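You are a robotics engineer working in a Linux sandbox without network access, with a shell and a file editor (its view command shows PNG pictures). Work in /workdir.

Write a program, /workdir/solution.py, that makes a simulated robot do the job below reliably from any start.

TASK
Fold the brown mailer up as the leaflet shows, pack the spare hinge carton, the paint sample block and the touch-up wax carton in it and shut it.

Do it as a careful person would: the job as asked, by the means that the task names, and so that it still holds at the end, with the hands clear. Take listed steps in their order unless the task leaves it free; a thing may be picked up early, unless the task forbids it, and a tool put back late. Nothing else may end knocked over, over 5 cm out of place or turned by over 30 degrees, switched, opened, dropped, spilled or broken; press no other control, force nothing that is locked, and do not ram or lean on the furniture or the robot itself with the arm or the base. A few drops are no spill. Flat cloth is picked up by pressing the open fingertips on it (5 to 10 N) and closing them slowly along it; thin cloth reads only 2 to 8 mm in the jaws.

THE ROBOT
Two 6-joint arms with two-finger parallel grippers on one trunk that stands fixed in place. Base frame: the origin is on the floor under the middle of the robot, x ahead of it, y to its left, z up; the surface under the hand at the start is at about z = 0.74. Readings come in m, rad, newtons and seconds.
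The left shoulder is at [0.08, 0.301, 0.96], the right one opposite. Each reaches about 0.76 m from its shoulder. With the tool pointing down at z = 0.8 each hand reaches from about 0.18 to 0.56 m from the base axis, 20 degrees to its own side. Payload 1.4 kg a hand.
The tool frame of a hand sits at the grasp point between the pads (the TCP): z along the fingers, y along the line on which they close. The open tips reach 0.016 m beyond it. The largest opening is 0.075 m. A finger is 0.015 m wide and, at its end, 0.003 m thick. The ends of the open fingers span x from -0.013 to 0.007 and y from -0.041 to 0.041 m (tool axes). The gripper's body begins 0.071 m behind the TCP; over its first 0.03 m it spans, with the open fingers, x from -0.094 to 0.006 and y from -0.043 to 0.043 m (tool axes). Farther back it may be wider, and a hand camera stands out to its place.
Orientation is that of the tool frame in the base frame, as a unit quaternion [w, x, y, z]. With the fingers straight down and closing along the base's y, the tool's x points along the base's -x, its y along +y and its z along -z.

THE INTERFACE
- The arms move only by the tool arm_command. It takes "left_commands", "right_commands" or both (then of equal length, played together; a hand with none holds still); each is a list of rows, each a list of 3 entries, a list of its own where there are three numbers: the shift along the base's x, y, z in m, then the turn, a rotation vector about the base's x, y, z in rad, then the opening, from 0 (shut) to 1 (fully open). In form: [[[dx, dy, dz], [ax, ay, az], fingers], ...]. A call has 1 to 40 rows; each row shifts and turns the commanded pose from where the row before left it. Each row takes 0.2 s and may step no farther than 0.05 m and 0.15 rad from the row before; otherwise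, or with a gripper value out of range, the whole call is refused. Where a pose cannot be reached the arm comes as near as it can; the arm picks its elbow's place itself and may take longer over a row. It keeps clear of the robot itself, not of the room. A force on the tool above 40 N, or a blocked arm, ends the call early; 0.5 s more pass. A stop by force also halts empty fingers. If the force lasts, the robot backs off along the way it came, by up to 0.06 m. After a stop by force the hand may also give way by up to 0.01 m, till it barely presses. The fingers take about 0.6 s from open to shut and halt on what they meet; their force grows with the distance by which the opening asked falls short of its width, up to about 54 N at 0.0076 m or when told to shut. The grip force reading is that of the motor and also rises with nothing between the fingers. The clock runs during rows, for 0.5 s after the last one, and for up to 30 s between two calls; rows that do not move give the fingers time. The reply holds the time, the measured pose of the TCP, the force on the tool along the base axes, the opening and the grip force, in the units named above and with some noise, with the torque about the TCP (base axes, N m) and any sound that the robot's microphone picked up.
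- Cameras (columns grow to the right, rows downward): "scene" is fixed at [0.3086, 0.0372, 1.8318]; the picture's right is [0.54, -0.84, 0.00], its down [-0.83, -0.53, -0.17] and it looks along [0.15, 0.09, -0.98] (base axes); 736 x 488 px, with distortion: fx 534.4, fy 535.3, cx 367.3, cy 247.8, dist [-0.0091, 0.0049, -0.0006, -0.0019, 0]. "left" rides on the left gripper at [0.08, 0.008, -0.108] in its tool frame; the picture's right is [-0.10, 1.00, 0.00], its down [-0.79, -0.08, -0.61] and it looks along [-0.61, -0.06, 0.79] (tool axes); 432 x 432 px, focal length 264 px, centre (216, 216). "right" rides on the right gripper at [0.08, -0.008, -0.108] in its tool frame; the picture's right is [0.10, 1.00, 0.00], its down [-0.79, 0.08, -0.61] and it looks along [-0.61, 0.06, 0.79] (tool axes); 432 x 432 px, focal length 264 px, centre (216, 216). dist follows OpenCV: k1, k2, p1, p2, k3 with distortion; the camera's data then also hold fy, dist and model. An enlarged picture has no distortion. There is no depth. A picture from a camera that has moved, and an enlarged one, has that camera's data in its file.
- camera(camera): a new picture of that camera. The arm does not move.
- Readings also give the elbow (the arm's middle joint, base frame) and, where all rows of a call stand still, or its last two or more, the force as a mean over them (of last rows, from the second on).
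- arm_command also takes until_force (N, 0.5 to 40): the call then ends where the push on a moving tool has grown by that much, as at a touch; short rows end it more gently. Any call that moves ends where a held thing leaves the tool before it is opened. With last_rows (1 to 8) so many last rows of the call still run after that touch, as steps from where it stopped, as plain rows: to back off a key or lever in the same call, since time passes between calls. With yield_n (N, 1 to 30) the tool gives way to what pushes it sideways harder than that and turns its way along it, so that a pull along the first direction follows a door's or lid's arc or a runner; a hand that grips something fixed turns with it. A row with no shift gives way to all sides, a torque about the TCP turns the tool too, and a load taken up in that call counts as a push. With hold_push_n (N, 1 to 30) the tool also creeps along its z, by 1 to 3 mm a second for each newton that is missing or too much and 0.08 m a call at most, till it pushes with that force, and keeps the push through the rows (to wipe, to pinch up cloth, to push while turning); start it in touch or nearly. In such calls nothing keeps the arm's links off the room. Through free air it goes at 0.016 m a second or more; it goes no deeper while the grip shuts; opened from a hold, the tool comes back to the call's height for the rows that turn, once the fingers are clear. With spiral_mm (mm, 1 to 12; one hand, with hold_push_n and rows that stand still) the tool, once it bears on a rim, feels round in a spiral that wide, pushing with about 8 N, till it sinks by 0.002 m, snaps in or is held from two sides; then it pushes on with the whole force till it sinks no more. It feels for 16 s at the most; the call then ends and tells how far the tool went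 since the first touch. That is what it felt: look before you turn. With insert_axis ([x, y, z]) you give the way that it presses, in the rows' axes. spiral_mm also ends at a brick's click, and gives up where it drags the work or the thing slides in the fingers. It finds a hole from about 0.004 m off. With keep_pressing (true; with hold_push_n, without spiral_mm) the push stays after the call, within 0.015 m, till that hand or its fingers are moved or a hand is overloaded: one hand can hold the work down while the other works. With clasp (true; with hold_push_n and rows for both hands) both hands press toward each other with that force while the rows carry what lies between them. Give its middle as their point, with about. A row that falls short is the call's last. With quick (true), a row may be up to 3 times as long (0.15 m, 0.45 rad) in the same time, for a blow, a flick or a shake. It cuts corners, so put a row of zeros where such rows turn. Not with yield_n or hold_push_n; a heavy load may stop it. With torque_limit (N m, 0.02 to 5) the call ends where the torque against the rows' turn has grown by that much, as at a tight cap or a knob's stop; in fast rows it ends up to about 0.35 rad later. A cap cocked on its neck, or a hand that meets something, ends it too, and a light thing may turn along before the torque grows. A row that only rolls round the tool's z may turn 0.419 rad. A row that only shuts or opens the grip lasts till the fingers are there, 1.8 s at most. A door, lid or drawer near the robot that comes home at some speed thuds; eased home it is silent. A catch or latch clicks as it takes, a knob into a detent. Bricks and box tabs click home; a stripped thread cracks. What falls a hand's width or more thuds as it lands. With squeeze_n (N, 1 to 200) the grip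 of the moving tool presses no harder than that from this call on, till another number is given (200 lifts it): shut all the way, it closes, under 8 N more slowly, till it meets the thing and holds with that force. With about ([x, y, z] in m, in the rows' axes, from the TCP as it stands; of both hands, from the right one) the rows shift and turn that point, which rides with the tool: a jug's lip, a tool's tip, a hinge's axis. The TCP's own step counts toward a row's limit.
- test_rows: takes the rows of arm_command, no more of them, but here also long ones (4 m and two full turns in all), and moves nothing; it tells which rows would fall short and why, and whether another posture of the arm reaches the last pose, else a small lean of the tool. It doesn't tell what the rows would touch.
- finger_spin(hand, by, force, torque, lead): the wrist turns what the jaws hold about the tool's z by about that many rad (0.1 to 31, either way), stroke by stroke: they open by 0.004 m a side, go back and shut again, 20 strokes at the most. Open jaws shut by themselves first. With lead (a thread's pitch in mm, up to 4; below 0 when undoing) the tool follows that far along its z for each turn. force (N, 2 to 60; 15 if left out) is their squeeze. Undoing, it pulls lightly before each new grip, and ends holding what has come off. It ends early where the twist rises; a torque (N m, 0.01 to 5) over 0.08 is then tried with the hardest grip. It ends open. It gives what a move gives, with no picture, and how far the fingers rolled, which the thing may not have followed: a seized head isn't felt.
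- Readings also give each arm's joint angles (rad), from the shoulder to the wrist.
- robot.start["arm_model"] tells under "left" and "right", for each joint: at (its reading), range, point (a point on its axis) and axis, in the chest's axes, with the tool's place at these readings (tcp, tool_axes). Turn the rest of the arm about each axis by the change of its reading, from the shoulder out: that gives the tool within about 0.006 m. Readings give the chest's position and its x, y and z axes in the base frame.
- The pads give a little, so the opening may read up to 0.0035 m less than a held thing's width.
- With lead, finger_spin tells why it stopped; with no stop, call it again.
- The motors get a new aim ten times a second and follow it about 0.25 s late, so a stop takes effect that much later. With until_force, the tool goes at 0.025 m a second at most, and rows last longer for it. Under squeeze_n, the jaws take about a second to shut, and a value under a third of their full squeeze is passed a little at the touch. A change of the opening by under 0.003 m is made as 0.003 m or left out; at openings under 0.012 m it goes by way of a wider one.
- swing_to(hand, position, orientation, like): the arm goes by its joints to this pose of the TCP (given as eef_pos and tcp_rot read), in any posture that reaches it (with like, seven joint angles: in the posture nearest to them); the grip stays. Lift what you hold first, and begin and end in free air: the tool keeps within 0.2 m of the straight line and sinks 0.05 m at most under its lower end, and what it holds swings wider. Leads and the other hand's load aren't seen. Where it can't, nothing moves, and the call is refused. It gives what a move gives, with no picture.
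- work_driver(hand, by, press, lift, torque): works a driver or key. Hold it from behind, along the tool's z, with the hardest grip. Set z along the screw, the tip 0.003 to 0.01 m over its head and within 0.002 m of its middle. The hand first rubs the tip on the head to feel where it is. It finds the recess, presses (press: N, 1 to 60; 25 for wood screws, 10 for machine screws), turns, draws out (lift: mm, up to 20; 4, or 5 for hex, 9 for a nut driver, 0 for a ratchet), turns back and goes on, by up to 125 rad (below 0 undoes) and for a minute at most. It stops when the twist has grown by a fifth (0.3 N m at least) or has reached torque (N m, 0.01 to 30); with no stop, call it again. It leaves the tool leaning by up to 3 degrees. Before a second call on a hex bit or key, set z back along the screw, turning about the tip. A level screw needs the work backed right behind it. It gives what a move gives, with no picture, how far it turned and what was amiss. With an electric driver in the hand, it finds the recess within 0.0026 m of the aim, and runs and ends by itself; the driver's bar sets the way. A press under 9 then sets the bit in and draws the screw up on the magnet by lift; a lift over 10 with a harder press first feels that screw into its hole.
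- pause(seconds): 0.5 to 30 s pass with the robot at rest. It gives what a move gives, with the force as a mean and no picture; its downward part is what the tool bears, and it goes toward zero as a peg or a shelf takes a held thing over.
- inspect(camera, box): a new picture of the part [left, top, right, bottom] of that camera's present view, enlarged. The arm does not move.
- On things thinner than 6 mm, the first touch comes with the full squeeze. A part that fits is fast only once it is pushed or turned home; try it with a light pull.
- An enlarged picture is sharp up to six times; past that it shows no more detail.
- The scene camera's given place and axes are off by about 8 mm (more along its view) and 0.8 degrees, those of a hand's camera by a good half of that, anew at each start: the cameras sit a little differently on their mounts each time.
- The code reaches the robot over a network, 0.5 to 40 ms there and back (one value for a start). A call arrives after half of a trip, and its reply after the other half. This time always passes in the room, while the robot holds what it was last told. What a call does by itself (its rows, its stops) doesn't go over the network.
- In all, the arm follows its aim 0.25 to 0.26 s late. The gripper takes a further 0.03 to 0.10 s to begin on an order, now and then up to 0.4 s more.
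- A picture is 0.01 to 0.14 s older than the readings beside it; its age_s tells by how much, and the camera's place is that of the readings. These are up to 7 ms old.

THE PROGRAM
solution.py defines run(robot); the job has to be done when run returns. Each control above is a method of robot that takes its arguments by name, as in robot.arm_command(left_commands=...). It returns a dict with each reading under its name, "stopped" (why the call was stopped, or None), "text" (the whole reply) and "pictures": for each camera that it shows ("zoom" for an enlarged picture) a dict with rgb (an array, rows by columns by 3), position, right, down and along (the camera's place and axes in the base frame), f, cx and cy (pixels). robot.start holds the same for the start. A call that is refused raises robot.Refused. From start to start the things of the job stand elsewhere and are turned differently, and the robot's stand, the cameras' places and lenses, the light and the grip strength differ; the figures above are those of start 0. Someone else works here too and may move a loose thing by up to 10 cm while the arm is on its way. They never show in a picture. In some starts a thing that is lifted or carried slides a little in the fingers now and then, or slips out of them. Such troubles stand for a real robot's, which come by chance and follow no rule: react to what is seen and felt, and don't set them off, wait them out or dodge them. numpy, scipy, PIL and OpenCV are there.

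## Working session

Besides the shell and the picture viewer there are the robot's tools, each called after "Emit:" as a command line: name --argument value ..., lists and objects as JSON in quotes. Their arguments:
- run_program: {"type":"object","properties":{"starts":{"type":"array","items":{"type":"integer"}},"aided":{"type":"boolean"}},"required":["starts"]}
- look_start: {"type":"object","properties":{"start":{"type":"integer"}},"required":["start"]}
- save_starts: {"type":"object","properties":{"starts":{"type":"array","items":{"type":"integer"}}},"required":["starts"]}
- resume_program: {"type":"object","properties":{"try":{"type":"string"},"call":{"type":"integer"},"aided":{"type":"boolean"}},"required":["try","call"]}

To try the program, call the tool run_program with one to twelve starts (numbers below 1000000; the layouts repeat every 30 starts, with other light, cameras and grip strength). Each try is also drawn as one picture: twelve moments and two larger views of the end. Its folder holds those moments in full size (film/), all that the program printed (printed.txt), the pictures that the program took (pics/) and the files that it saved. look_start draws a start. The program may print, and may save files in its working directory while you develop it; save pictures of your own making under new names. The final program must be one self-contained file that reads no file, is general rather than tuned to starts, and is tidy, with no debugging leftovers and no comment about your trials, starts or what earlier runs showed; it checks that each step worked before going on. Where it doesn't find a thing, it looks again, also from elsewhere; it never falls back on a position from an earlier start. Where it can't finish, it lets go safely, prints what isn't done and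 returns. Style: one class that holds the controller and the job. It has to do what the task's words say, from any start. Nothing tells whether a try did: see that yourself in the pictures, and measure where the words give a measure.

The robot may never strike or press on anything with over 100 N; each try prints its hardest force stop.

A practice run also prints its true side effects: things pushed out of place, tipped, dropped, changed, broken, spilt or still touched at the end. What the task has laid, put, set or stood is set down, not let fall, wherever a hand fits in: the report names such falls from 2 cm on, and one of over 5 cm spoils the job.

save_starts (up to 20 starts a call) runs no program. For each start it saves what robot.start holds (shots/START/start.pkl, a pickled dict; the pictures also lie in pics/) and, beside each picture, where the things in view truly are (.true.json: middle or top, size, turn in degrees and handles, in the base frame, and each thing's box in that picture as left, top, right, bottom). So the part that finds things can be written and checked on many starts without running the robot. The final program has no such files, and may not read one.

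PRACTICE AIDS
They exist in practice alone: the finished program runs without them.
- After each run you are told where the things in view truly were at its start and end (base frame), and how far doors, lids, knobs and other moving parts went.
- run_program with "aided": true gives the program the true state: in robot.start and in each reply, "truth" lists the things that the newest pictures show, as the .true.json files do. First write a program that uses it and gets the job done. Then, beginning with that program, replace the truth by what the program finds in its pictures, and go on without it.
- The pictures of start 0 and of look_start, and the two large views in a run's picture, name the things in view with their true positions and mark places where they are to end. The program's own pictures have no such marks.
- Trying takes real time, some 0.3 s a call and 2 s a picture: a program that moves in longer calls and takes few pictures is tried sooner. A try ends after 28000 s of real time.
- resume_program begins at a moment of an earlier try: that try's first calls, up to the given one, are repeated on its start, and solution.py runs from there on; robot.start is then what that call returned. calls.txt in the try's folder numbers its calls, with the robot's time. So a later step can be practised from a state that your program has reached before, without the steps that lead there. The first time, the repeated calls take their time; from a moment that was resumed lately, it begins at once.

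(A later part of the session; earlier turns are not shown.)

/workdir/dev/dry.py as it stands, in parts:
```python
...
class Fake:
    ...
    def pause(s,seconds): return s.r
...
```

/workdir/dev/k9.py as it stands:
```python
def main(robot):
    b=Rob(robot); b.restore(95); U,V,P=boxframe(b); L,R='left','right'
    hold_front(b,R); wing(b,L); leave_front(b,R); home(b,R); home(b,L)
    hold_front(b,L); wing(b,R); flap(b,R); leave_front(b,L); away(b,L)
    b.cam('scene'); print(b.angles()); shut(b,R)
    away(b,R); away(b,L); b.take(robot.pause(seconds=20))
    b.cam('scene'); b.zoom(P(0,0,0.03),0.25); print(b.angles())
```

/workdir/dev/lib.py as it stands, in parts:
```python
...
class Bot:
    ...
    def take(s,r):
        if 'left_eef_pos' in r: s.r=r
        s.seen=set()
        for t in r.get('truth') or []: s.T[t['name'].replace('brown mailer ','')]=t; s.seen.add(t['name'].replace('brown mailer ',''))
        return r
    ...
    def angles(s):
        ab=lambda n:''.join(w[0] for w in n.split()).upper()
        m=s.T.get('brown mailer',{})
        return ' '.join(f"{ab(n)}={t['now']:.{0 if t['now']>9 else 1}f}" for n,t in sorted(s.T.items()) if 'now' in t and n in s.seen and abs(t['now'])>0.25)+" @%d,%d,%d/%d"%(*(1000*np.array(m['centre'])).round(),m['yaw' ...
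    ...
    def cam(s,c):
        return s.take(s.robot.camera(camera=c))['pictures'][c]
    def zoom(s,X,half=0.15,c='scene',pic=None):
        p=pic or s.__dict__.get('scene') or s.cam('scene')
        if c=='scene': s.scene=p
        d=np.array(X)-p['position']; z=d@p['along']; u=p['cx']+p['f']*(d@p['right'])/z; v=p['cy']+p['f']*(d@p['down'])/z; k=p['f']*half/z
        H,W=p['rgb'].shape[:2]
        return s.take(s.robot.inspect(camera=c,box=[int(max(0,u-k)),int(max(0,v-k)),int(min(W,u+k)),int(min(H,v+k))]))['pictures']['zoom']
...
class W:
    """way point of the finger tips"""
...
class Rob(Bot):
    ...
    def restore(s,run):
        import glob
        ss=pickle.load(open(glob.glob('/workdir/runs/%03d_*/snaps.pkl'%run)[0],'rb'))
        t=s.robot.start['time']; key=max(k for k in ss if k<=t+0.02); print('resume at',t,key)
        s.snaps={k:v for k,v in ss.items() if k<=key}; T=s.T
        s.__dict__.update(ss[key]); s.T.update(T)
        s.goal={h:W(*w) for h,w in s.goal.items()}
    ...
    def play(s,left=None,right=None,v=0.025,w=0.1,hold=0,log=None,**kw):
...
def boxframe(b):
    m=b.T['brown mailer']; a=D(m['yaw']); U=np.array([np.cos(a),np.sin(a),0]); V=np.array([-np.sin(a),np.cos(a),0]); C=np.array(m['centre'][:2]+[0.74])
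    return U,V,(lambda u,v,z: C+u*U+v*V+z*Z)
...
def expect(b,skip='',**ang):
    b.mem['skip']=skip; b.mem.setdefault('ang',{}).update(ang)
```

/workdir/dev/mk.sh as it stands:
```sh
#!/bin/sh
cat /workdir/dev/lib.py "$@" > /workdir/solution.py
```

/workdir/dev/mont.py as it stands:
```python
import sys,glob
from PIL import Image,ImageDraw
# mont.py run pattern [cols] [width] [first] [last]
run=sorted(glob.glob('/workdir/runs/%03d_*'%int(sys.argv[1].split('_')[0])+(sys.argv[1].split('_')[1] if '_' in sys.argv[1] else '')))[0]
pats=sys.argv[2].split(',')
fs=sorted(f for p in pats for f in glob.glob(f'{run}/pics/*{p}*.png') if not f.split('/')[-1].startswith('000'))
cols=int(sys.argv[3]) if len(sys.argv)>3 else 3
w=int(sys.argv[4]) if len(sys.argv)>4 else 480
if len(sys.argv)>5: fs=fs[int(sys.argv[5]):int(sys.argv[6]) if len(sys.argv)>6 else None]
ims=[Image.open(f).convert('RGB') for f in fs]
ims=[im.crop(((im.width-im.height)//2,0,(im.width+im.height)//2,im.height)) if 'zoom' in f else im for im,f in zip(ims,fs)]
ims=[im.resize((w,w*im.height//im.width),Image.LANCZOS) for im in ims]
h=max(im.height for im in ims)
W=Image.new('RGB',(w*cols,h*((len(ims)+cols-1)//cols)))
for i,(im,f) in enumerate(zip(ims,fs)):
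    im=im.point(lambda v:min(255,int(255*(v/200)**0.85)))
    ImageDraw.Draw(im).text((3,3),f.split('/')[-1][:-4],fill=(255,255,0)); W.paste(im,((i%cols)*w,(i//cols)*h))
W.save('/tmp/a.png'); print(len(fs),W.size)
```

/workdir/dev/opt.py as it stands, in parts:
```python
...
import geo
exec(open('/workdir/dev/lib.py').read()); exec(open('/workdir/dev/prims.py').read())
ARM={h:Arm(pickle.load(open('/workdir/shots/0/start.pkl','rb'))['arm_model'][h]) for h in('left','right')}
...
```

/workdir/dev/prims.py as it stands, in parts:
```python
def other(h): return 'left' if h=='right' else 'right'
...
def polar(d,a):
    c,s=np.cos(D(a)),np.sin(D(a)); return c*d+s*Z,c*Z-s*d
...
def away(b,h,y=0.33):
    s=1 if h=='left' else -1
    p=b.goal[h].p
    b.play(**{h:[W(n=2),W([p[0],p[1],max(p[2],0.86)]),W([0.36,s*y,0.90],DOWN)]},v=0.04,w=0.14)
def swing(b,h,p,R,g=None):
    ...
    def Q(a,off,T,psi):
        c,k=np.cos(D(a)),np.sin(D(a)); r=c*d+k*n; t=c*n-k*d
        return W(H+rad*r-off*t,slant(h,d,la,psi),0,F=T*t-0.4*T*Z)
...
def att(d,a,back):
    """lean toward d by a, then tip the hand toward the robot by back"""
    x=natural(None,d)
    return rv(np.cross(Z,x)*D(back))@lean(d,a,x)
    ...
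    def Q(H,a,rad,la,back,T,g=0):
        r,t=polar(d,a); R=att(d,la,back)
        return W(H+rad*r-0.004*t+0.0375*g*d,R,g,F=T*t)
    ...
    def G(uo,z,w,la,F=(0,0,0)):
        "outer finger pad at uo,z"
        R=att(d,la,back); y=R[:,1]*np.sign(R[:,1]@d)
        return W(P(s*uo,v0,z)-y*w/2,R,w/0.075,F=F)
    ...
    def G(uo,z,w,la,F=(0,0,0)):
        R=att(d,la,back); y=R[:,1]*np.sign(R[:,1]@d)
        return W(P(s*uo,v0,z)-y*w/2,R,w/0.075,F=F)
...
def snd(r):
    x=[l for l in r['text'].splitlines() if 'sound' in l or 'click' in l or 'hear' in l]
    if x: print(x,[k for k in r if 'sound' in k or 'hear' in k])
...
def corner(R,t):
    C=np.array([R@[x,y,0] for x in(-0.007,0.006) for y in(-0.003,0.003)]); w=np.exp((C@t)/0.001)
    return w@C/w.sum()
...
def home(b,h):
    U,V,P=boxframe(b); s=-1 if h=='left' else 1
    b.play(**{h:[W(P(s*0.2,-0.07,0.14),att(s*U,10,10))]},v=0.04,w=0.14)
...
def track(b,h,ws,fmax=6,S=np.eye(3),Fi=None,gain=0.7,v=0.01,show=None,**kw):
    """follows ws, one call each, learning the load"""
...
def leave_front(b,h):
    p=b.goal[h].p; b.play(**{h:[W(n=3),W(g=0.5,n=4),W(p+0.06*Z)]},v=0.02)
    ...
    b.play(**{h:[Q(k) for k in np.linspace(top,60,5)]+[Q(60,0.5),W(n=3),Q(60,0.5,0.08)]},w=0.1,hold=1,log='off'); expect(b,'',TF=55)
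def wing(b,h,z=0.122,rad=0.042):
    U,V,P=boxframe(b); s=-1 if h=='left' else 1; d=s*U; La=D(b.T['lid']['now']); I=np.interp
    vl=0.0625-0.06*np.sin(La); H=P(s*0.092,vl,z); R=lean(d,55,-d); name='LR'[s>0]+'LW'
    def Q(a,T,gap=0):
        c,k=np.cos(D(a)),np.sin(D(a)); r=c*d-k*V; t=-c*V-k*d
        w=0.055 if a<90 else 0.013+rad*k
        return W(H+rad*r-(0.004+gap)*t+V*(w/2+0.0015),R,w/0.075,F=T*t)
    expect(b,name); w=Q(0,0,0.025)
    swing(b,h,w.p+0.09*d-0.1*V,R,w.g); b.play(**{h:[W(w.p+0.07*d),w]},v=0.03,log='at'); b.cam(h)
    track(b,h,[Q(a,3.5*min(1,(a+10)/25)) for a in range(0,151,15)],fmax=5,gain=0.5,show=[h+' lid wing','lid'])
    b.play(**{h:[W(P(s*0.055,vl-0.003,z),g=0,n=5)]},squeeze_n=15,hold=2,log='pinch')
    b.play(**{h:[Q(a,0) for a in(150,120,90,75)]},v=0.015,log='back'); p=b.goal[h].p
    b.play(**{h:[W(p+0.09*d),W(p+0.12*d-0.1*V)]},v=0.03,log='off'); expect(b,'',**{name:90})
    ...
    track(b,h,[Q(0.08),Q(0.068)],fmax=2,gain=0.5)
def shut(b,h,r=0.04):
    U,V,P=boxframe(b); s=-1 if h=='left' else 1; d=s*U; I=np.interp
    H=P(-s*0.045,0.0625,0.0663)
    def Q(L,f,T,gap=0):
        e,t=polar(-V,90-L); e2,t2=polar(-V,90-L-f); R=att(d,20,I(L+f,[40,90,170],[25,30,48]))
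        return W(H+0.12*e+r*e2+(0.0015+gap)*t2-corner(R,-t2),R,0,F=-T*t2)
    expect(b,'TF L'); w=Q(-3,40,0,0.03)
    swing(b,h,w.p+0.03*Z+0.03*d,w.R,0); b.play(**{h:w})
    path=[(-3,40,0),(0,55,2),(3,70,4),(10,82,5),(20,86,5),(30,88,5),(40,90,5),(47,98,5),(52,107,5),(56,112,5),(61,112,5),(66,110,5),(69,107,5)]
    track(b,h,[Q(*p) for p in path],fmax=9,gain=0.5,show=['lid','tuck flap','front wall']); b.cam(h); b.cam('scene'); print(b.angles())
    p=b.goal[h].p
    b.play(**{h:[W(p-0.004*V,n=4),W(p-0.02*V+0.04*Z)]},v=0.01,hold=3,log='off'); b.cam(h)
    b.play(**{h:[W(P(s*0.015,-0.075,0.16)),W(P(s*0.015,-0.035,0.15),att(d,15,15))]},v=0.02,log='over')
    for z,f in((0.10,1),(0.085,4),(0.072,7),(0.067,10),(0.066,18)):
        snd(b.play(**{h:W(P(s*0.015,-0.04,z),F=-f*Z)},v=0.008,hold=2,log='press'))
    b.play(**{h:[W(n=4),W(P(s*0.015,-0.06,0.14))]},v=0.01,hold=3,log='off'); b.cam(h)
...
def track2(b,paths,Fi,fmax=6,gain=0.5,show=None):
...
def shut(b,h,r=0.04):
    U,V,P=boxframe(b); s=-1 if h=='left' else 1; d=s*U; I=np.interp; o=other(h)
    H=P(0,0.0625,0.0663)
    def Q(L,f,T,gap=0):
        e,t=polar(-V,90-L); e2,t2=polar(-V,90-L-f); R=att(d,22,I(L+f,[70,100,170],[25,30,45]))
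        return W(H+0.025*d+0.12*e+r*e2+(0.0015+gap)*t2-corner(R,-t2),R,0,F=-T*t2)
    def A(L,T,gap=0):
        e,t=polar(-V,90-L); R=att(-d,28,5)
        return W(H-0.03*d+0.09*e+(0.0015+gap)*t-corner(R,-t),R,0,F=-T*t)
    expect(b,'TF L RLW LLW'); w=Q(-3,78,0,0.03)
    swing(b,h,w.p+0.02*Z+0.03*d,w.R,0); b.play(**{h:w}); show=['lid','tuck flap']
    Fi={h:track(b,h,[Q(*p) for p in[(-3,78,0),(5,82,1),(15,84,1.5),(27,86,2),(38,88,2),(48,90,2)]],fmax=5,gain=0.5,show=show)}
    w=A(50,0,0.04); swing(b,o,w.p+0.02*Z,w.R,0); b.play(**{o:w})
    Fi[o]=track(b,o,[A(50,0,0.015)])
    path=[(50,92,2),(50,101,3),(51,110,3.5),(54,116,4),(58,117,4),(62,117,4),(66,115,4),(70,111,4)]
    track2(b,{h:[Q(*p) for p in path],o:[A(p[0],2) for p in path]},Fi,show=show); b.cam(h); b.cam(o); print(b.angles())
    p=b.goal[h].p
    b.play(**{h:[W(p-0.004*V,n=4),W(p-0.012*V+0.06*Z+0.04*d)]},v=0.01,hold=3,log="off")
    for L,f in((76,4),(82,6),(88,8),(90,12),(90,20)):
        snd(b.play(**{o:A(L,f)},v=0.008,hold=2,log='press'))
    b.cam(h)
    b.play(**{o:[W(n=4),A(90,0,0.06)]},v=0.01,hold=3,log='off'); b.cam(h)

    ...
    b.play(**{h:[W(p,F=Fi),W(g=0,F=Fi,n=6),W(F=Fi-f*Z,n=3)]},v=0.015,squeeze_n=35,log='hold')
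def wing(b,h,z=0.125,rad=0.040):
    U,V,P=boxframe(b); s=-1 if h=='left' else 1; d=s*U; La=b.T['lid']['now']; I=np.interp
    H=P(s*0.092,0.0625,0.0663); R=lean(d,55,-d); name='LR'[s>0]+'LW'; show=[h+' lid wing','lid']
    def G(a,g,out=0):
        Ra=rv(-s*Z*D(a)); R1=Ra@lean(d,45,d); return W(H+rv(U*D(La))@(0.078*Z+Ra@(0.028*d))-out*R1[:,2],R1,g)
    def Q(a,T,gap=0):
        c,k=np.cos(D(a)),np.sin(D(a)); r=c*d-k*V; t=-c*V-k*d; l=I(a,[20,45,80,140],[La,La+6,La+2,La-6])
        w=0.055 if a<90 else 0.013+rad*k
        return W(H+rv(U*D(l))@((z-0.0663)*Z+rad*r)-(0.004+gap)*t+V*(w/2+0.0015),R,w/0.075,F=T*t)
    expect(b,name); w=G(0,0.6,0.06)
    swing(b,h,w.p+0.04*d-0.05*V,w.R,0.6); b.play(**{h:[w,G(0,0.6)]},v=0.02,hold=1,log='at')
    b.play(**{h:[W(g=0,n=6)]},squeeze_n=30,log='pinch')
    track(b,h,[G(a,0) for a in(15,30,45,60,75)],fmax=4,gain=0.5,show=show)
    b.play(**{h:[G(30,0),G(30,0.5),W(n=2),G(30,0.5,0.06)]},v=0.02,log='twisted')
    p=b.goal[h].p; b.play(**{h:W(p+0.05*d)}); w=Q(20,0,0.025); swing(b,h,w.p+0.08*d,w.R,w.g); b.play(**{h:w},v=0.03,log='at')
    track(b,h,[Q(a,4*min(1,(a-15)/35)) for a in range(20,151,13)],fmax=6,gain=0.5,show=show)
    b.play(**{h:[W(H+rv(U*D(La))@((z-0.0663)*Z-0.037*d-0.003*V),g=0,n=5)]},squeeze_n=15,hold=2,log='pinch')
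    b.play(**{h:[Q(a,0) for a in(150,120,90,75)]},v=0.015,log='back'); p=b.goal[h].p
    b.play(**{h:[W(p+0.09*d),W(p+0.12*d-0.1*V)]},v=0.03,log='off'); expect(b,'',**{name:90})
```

```bash
cd /workdir; python3 dev/mont.py 105 left,right,zoom 3 520; ls runs/105*/pics
```

```text
3 (1560, 520)
379_left.json
379_left.png
380_right.json
380_right.png
381_scene.json
381_scene.png
382_scene.json
382_scene.png
383_zoom.json
383_zoom.png
```

View /tmp/a.png

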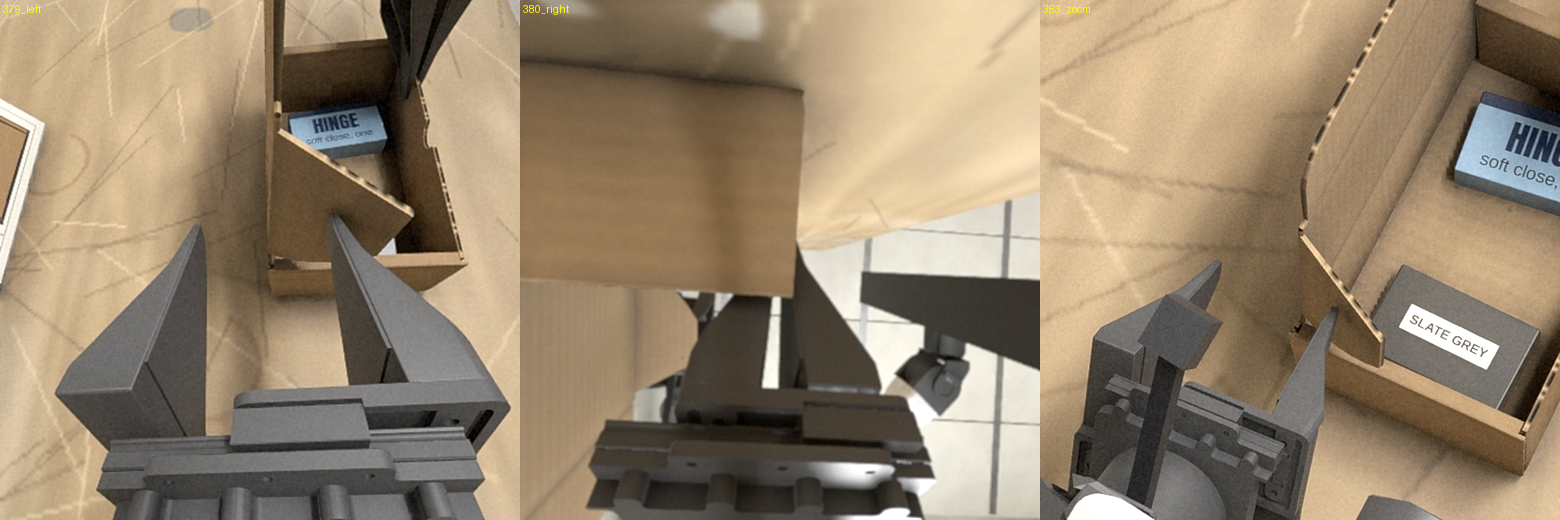

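```bash
cd /workdir
python3 - <<'EOF'
s=open('dev/prims.py').read()
i=s.rindex('def wing(')
a,t=s[:i],s[i:]
t=t.replace("z=0.125,rad=0.040","z=0.13,rad=0.046").replace("for a in(15,30,45,60,75)","for a in(20,40,60,75,90,100)").replace("[G(30,0),G(30,0.5),W(n=2),G(30,0.5,0.06)]","[G(75,0),G(48,0),G(48,0.5),W(n=2),G(48,0.5,0.06)]")
t=t.replace("l=I(a,[20,45,80,140],[La,La+6,La+2,La-6])","l=I(a,[45,80,140],[La,La+1,La-5])").replace("w=0.055 if a<90 else 0.013+rad*k","w=0.06 if a<90 else 0.014+rad*k")
t=t.replace("w=Q(20,0,0.025); swing(b,h,w.p+0.08*d,w.R,w.g); b.play(**{h:w},v=0.03,log='at')","w=Q(50,0,0.025); swing(b,h,w.p+0.08*d,w.R,w.g); Fi=track(b,h,[w,w],v=0.03)")
t=t.replace("[Q(a,4*min(1,(a-15)/35)) for a in range(20,151,13)],fmax=6,gain=0.5","[Q(a,4*min(1,(a-50)/50)) for a in range(50,151,10)],Fi=Fi,fmax=6,gain=0.6")
s=a+t
i=s.rindex('def shut(')
a,t=s[:i],s[i:]
t=t.replace("w=Q(-3,78,0,0.03)","La=b.T['lid']['now']; w=Q(La,82,0,0.03)").replace("[(-3,78,0),(5,82,1),(15,84,1.5),(27,86,2),(38,88,2),(48,90,2)]","[(La,84,0)]+[(La+k*(48-La),88+2*k,1+k) for k in np.linspace(0,1,8)]")
t=t.replace("I(L+f,[70,100,170],[25,30,45])","I(L+f,[70,100,170],[25,28,40])")
open('dev/prims.py','w').write(a+t)
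EOF
sh dev/mk.sh dev/prims.py dev/k9.py;  python3 dev/dry.py 16 589.7 | grep -v "fing/L=\|tip/L=\|FW"
```

```text
100
lines;
| last: ['off[759.1] l', ' @413,0,741/']
```

Emit:
resume_program --try "095_start16" --call 295 --aided true

```text
start 16: the program ran to its end; ended at 818 s after 127 calls; force stops 0; side effects: none; picture: runs/106_start16/film.png
truly, at the start (base frame, m): brown mailer middle [0.429, -0.071, 0.741], turned 0.0 degrees; spare hinge carton middle [0.408, 0.501, 0.75], turned -63.0 degrees; brown mailer inside top [0.429, -0.067, 0.743], turned 0.0 degrees; paint sample block middle [0.252, 0.528, 0.748], turned -93.0 degrees; touch-up wax carton middle [0.399, -0.301, 0.749], turned 15.0 degrees; brown mailer left wall top middle [0.257, -0.071, 0.741], turned to 0.0 degrees (shut 90.0, open 0.0); brown mailer left outer wall middle [0.293, -0.071, 0.741], turned to 0.0 degrees (shut 90.0, open 0.0); brown mailer left inner wall middle [0.222, -0.071, 0.741], turned to 0.0 degrees (shut 90.0, open 0.0); brown mailer left back ear middle [0.301, 0.021, 0.741], turned to 0.0 degrees (shut 90.0, open 0.0); brown mailer left front ear middle [0.302, -0.164, 0.741], turned to -0.0 degrees (shut 90.0, open 0.0); brown mailer back wall middle [0.429, 0.023, 0.741], turned to -0.0 degrees (shut 90.0, open 0.0); brown mailer left lid wing middle [0.312, 0.116, 0.741], turned to 0.0 degrees (shut 90.0, open 0.0); brown mailer front wall middle [0.429, -0.165, 0.741], turned to 0.0 degrees (shut 90.0, open 0.0); brown mailer lid middle [0.429, 0.115, 0.741], turned to -0.0 degrees (shut 90.0, open 0.0); brown mailer right outer wall middle [0.565, -0.071, 0.741], turned to 0.0 degrees (shut 90.0, open 0.0); brown mailer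 right back ear middle [0.556, 0.022, 0.741], turned to 0.0 degrees (shut 90.0, open 0.0)
truly, at the end (base frame, m): brown mailer middle [0.405, -0.007, 0.741], turned -97.0 degrees; spare hinge carton middle [0.397, -0.062, 0.753], turned 179.0 degrees; brown mailer inside top [0.409, -0.007, 0.743], turned -97.0 degrees; paint sample block middle [0.412, 0.05, 0.751], turned 171.0 degrees; touch-up wax carton middle [0.297, -0.364, 0.749], turned 9.0 degrees; brown mailer right wall top middle [0.392, -0.106, 0.806], turned to 93.0 degrees (shut 90.0, open 0.0); brown mailer right lid wing middle [0.467, -0.11, 0.87], turned to 85.3 degrees (shut 90.0, open 0.0); brown mailer right outer wall middle [0.392, -0.109, 0.774], turned to 89.6 degrees (shut 90.0, open 0.0); brown mailer right inner wall middle [0.392, -0.102, 0.774], turned to 86.4 degrees (shut 90.0, open 0.0); brown mailer left wall top middle [0.417, 0.093, 0.806], turned to 94.3 degrees (shut 90.0, open 0.0); brown mailer left front ear middle [0.383, 0.097, 0.773], turned to 89.5 degrees (shut 90.0, open 0.0); brown mailer left outer wall middle [0.418, 0.096, 0.774], turned to 89.6 degrees (shut 90.0, open 0.0); brown mailer left lid wing middle [0.494, 0.085, 0.869], turned to 65.3 degrees (shut 90.0, open 0.0); brown mailer left inner wall middle [0.417, 0.089, 0.774], turned to 85.1 degrees (shut 90.0, open 0.0); brown mailer tuck flap middle [0.508, -0.02, 0.924], turned to 86.0 degrees (shut 90.0, open 0.0); brown mailer lid middle [0.499, -0.019, 0.857], turned to -33.2 degrees (shut 90.0, open 0.0)
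truly, parts that move: brown mailer left wall top turns from 90 (shut) to 0 (open) degrees: 0 at the start, 0 to 94.3 on the way, 94.3 at the end; brown mailer left outer wall turns from 90 (shut) to 0 (open) degrees: 0 at the start, 0 to 89.6 on the way, 89.6 at the end; brown mailer left inner wall turns from 90 (shut) to 0 (open) degrees: 0 at the start, 0 to 86 on the way, 85.1 at the end; brown mailer left back ear turns from 90 (shut) to 0 (open) degrees: 0 at the start, 0 to 0 on the way, 0 at the end; brown mailer left front ear turns from 90 (shut) to 0 (open) degrees: -0 at the start, -0 to 89.5 on the way, 89.5 at the end; brown mailer back wall turns from 90 (shut) to 0 (open) degrees: -0 at the start, -0 to 91.2 on the way, 89.7 at the end; brown mailer left lid wing turns from 90 (shut) to 0 (open) degrees: 0 at the start, 0 to 164.7 on the way, 65.3 at the end; brown mailer front wall turns from 90 (shut) to 0 (open) degrees: 0 at the start, 0 to 90.4 on the way, 89.4 at the end
] w2.7 BW=91 FW=89 LIW=86 LLW=85 LOW=90 LWT=93 L=-10.8 RBE=90 RLW=86 RWT=93 TF=68 @404,-5,742/-92
off[745.9] r: e[-6  5  1] F[ 3  2 -1] BW=91 FW=89 LIW=86 LLW=85 LOW=90 LWT=93 L=-25.7 RIW=86 RLW=86 RWT=93 TF=86 @404,-5,742/-91
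BW=91 FW=89 LLW=85 LWT=93 L=-25.7 RBE=90 RIW=86 RLW=86 ROW=90 RWT=93 TF=86 @404,-5,741/-91
   [-2  4 -1] [0. 0. 0.] -26 96
   [-2  4 -2] [-0.4 -0.5 -0.6] -25 102
   [-4  1 -4] [-0.4 -1.  -0.4] -17 106
   [-2 -2 -4] [-0.1 -1.2 -0.2] -12 108
   [ -6  -6 -10] [ 0.2 -1.2  0. ] -25 88
   [-3 -3 -3] [ 0.5 -1.1  0.9] -25 86
   [ 1 -3 -2] [ 1.  -0.9  0.9] -25 86
   [ 5 -2  0] [ 1.2 -0.7  1.1] -25 86
   [3 1 3] [ 1.  -0.8  1.7] -25 86
   r [4 3 2] [ 1.  -0.7  1.5]   l [-10   5  -8] [-1.3 -0.3 -1.1] -32  112 [0.404, -0.005]
   r [5 1 4] [ 1.4 -1.3  2. ]   l [-9  5 -8] [-0.8 -0.5 -0.4] -32  112 [0.404, -0.005]
   r [8 2 7] [ 1.9 -1.2  2. ]   l [-3  2 -5] [-0.3 -0.6  0.3] -32  109 [0.405, -0.006]
   r [9 3 7] [ 2.3 -0.9  1.7]   l [ 2  1 -1] [-0.1 -0.5  0.9] -32  107 [0.405, -0.007]
   r [11  3  8] [ 1.7 -1.   1.9]   l [6 0 3] [-0.1 -0.6  0.9] -32  107 [0.405, -0.007]
   r [9 1 6] [ 0.6 -1.3  2.5]   l [5 0 3] [-0.3 -0.8  0.4] -31  112 [0.405, -0.007]
   r [ 6 -2  3] [-0.1 -1.4  2.7]   l [6 0 5] [-0.5 -1.  -0.1] -31  117 [0.405, -0.007]
   r [8 2 8] [-0.5 -1.   2.5]   l [11 -2  8] [-0.7 -1.4 -0.9] -31  116 [0.405, -0.007]
FW=89 LIW=86 LLW=79 LOW=90 LWT=93 L=-31.3 RBE=90 RFE=90 RIW=86 ROW=90 RWT=93 @405,-7,741/-93
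IKtight off right -1 0.186
off[782.7] r: e[-4  5 -3] F[ 1  2 -1] FW=89 LFE=90 LIW=86 LLW=77 LOW=90 LWT=93 L=-31.9 RFE=90 RIW=86 ROW=90 RWT=93 @400,-10,741/-95
press[784.0] l: e[23 -5 10] F[ 1  1 11] BW=90 FW=89 LFE=90 LIW=86 LLW=76 LOW=90 LWT=93 L=-34.9 RFE=90 RIW=86 RWT=93 @400,-10,742/-95
press[785.4] l: e[32 -4 14] F[ 1  1 13] BW=90 FW=89 LFE=90 LIW=86 LLW=75 LOW=90 LWT=93 L=-37.4 RFE=90 RIW=86 RWT=93 @400,-10,742/-95
press[786.8] l: e[50 -5 16] F[ 2  2 14] BW=90 LFE=90 LIW=86 LLW=74 LOW=90 LWT=93 L=-42.9 RFE=90 RIW=86 RWT=93 TF=112 @400,-10,742/-95
press[787.9] l: e[ 12  22 -35] F[ 3  1 12] BW=90 FW=89 LFE=90 LIW=86 LLW=44 LOW=90 LWT=93 RFE=90 RIW=86 ROW=90 RWT=93 @401,-10,743/-95 t1
press[789.0] l: e[-14  32 -48] F[ 1 -2  8] BW=90 FW=89 LFE=90 LIW=85 LOW=90 LWT=94 RBE=90 RFE=90 RIW=86 ROW=90 RWT=93 @400,-8,741/-95
off[792.2] l: e[ 2  3 -6] F[ 0  0 -2] FW=89 LFE=90 LIW=85 LLW=65 LOW=90 LWT=94 L=-33.2 RFE=90 RIW=86 ROW=90 RWT=93 @405,-7,741/-97
LFE=90 LIW=85 LLW=65 LOW=90 LWT=94 RFE=90 RIW=86 RLW=85 ROW=90 RWT=93 TF=86 @405,-7,741/-97
```

```bash
cd /workdir
cat >> dev/prims.py <<'EOF'
def shut(b,o,r=0.04):
    U,V,P=boxframe(b); h=other(o); s=-1 if h=='left' else 1; d=s*U; I=np.interp
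    H=P(0,0.0625,0.0663); show=['lid','tuck flap']; La=b.T['lid']['now']
    def Q(L,f,T,gap=0):
        e,t=polar(-V,90-L); e2,t2=polar(-V,90-L-f); R=att(d,25,I(L+f,[130,170],[28,38]))
        return W(H+0.025*d+0.12*e+r*e2+(0.0015+gap)*t2-corner(R,-t2),R,0,F=-T*t2)
    def A(L,T,gap=0):
        e,t=polar(-V,90-L); R=att(-d,I(L,[0,50],[50,32]),0)
        return W(H-I(L,[0,50],[0.055,0.035])*d+0.092*e+(0.0015+gap)*t-corner(R,-t),R,0,F=-T*t-0.5*T*e*(L<60))
    expect(b,'TF L RLW LLW'); w=A(La,0,0.03)
    swing(b,o,w.p-0.13*d-0.06*V+0.03*Z,w.R,0); b.play(**{o:[W(w.p-0.09*d+0.01*Z),w]})
    Fi={o:track(b,o,[A(L,1.5*min(1,(L-La)/25)) for L in np.linspace(La,12,5)],fmax=4,gain=0.5,show=show)}
    leave_front(b,h); home(b,h)
    Fi[o]=track(b,o,[A(L,2.2) for L in(22,32,42,50)],Fi=Fi[o],fmax=4,gain=0.5,show=show)
    w=Q(50,86,0,0.02); swing(b,h,w.p+0.05*Z+0.03*d,w.R,0); Fi[h]=track(b,h,[w,w]); b.cam(h)
    path=[(50,90,0.5),(50,101,1.5),(51,110,2.5),(54,116,3),(58,117,3),(62,117,3),(66,115,3),(70,111,3)]
    track2(b,{h:[Q(*p) for p in path],o:[A(p[0],2.2) for p in path]},Fi,show=show); b.cam(h); b.cam(o); print(b.angles())
    p=b.goal[h].p
    b.play(**{h:[W(p-0.004*V,n=4),W(p-0.012*V+0.06*Z+0.04*d)]},v=0.01,hold=3,log='off')
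    for L,f in((76,4),(82,6),(88,8),(90,12),(90,20)):
        snd(b.play(**{o:A(L,f)},v=0.008,hold=2,log='press'))
    b.cam(h)
    b.play(**{o:[W(n=4),A(90,0,0.06)]},v=0.01,hold=3,log='off'); b.cam(h)
EOF
grep -n " 74[56]\.[0-9] s" runs/106_start16/calls.txt
cat > dev/l1.py <<'EOF'
def main(robot):
    b=Rob(robot); b.restore(106); U,V,P=boxframe(b); L,R='left','right'
    shut(b,R)
    away(b,R); away(b,L); b.take(robot.pause(seconds=20))
    b.cam('scene'); b.zoom(P(0,0,0.03),0.25); print(b.angles())
EOF
sh dev/mk.sh dev/prims.py dev/l1.py;  python3 dev/dry.py 16 745.9 | grep -v "fing/L=\|tip/L="
```

```text
380:380 745.9 s arm_command
32
lines;
IK~ leave_front:784 l.tip/FW=1@1 l.fing/FW=0@1 l.fing/LWT=5@1 l.fing/LIW=5@1 l.plate/FW=0@1 of 10
IK~ track2:885 l.tip/FW=3@1 l.fing/FW=7@1 of 1
IK~ track2:885 l.tip/FW=0@1 l.fing/FW=3@1 of 1
IKtight off left -1 0.193
IK~ off l.tip/FW=0@1 l.fing/FW=4@1 of 12
| last: ['off[788.8] r', ' @404,-5,742']
```

Emit:
resume_program --try "106_start16" --call 380 --aided true

```text
start 16: the program ran to its end; ended at 817 s after 42 calls; force stops 0; side effects: none; picture: runs/107_start16/film.png
truly, at the start (base frame, m): brown mailer middle [0.429, -0.071, 0.741], turned 0.0 degrees; spare hinge carton middle [0.408, 0.501, 0.75], turned -63.0 degrees; brown mailer inside top [0.429, -0.067, 0.743], turned 0.0 degrees; paint sample block middle [0.252, 0.528, 0.748], turned -93.0 degrees; touch-up wax carton middle [0.399, -0.301, 0.749], turned 15.0 degrees; brown mailer left wall top middle [0.257, -0.071, 0.741], turned to 0.0 degrees (shut 90.0, open 0.0); brown mailer left outer wall middle [0.293, -0.071, 0.741], turned to 0.0 degrees (shut 90.0, open 0.0); brown mailer left inner wall middle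 [0.222, -0.071, 0.741], turned to 0.0 degrees (shut 90.0, open 0.0); brown mailer left back ear middle [0.301, 0.021, 0.741], turned to 0.0 degrees (shut 90.0, open 0.0); brown mailer left front ear middle [0.302, -0.164, 0.741], turned to -0.0 degrees (shut 90.0, open 0.0); brown mailer back wall middle [0.429, 0.023, 0.741], turned to -0.0 degrees (shut 90.0, open 0.0); brown mailer left lid wing middle [0.312, 0.116, 0.741], turned to 0.0 degrees (shut 90.0, open 0.0); brown mailer front wall middle [0.429, -0.165, 0.741], turned to 0.0 degrees (shut 90.0, open 0.0); brown mailer lid middle [0.429, 0.115, 0.741], turned to -0.0 degrees (shut 90.0, open 0.0); brown mailer right outer wall middle [0.565, -0.071, 0.741], turned to 0.0 degrees (shut 90.0, open 0.0); brown mailer right back ear middle [0.556, 0.022, 0.741], turned to 0.0 degrees (shut 90.0, open 0.0)
truly, at the end (base frame, m): brown mailer middle [0.322, 0.018, 0.741], turned -124.0 degrees; spare hinge carton middle [0.299, -0.034, 0.753], turned 156.0 degrees; brown mailer inside top [0.326, 0.016, 0.743], turned -124.0 degrees; paint sample block middle [0.354, 0.067, 0.751], turned 145.0 degrees; touch-up wax carton middle [0.297, -0.364, 0.749], turned 9.0 degrees; brown mailer right lid wing middle [0.305, -0.095, 0.87], turned to 64.0 degrees (shut 90.0, open 0.0); brown mailer left wall top middle [0.379, 0.101, 0.806], turned to 93.4 degrees (shut 90.0, open 0.0); brown mailer left outer wall middle [0.381, 0.103, 0.774], turned to 89.6 degrees (shut 90.0, open 0.0); brown mailer left lid wing middle [0.414, 0.069, 0.87], turned to 84.7 degrees (shut 90.0, open 0.0); brown mailer left inner wall middle [0.377, 0.097, 0.774], turned to 86.0 degrees (shut 90.0, open 0.0); brown mailer right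 wall top middle [0.266, -0.065, 0.806], turned to 93.0 degrees (shut 90.0, open 0.0); brown mailer right outer wall middle [0.264, -0.068, 0.774], turned to 89.6 degrees (shut 90.0, open 0.0); brown mailer lid middle [0.38, -0.022, 0.866], turned to -10.9 degrees (shut 90.0, open 0.0); brown mailer right inner wall middle [0.268, -0.062, 0.774], turned to 86.4 degrees (shut 90.0, open 0.0); brown mailer tuck flap middle [0.365, -0.012, 0.931], turned to 86.1 degrees (shut 90.0, open 0.0); brown mailer front wall middle [0.272, 0.052, 0.774], turned to 90.6 degrees (shut 90.0, open 0.0)
truly, parts that move: brown mailer left wall top turns from 90 (shut) to 0 (open) degrees: 0 at the start, 0 to 93.6 on the way, 93.4 at the end; brown mailer left outer wall turns from 90 (shut) to 0 (open) degrees: 0 at the start, 0 to 89.6 on the way, 89.6 at the end; brown mailer left inner wall turns from 90 (shut) to 0 (open) degrees: 0 at the start, 0 to 86 on the way, 86 at the end; brown mailer left back ear turns from 90 (shut) to 0 (open) degrees: 0 at the start, 0 to 89.6 on the way, 89.6 at the end; brown mailer left front ear turns from 90 (shut) to 0 (open) degrees: -0 at the start, -0 to -0 on the way, -0 at the end; brown mailer back wall turns from 90 (shut) to 0 (open) degrees: -0 at the start, -0 to 91.2 on the way, 91.1 at the end; brown mailer left lid wing turns from 90 (shut) to 0 (open) degrees: 0 at the start, 0 to 164.7 on the way, 84.7 at the end; brown mailer front wall turns from 90 (shut) to 0 (open) degrees: 0 at the start, 0 to 90.8 on the way, 90.6 at the end
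resume at 745.9 745.9
   [-5  2 -7] [0. 0. 0.] -22 86
   [-5  1 -9] [-0.3 -0.5  0.6] -16 86
   [-4  0 -7] [-0.5 -0.9  1.2] -12 86
   [-2 -1 -5] [-0.6 -1.2  1.5] -5 86
   [ 1  1 -1] [-0.3 -1.4  1.8] 3 86
   [-6  1 -3] [-0.8 -1.7  1.2] 0 86
   [-2 -1 -2] [-0.  -2.1  1.4] -0 86
   [ 3 -1 -3] [ 0.5 -2.1  1.5] -1 86
   [ 4 -2 -2] [ 0.5 -2.3  2. ] -2 86
   l [-2  2 -2] [-0.6  1.4  2.7]   r [ 5 -3 -3] [ 0.2 -2.2  2.3] -7  94 [0.344, -0.002]
   l [3 0 3] [0.5 1.1 2.2]   r [ 4 -3 -2] [-0.2 -2.1  2.6] -8  93 [0.343, 0.0]
   l [8 0 4] [1.5 0.8 1.7]   r [ 2 -3 -1] [-0.4 -1.8  2.6] -10  94 [0.342, 0.003]
   l [12 -1  7] [1.4 0.9 2.1]   r [ 0 -4 -2] [-0.5 -1.5  2.6] -10  93 [0.34, 0.005]
   l [11  0  8] [0.5 0.8 2.3]   r [ 3 -2  0] [-0.3 -1.   2.5] -10  94 [0.34, 0.006]
   l [8 0 6] [0.  0.4 1.9]   r [ 1 -1  1] [-1.3 -0.7  3. ] -11  98 [0.337, 0.007]
   l [6 0 3] [-0.4  0.   1.5]   r [-1  0  1] [-1.2 -0.5  2.6] -12  104 [0.334, 0.009]
   l [2 1 1] [-0.8 -0.1  1.4]   r [-1  0  2] [-1.  -0.3  2.3] -12  97 [0.333, 0.01]
BW=91 FW=91 LBE=90 LIW=86 LLW=85 LOW=90 LWT=93 L=-11.6 RLW=64 RWT=93 TF=90 @332,10,742/-121
IKtight off left -1 0.193
off[781.7] l: e[ 0  0 -3] F[ 0 -1 -1] BW=91 FW=91 LIW=86 LLW=85 LOW=90 LWT=93 L=-11.6 RIW=86 RLW=64 RWT=93 TF=86 @331,11,741/-121
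press[783.1] r: e[-15  -6 -19] F[ 1 -1  2] BW=91 FW=91 LIW=86 LLW=85 LWT=93 L=-10.9 RIW=86 RLW=64 ROW=90 RWT=93 TF=86 @329,12,741/-121
press[784.4] r: e[-17 -11 -23] F[0 0 2] BW=91 FW=91 LIW=86 LLW=85 LWT=93 L=-10.9 RIW=86 RLW=64 ROW=90 RWT=93 TF=86 @328,12,741/-122
press[785.8] r: e[-17 -16 -31] F[0 0 2] BW=91 FW=91 LIW=86 LLW=85 LWT=93 L=-11.1 RIW=86 RLW=64 ROW=90 RWT=93 TF=86 @327,13,741/-122
press[787.0] r: e[-22 -26 -43] F[0 0 2] BW=91 FW=91 LIW=86 LLW=85 LWT=93 L=-11.2 RIW=86 RLW=64 ROW=90 RWT=93 TF=86 @327,13,741/-122
press[788.1] r: e[-35 -47 -67] F[ 0 -1  2] BW=91 FW=91 LIW=86 LLW=85 LWT=93 L=-11.3 RIW=86 RLW=64 ROW=90 RWT=93 TF=86 @326,14,741/-122
off[791.3] r: e[-2  0 -8] F[ 0 -1 -2] BW=91 FW=91 LBE=90 LIW=86 LLW=85 LOW=90 LWT=93 L=-11.0 RLW=64 RWT=93 TF=86 @323,18,741/-124
LBE=90 LIW=86 LLW=85 LOW=90 LWT=93 L=-10.9 RIW=86 RLW=64 ROW=90 RWT=93 TF=86 @322,18,741/-124
```

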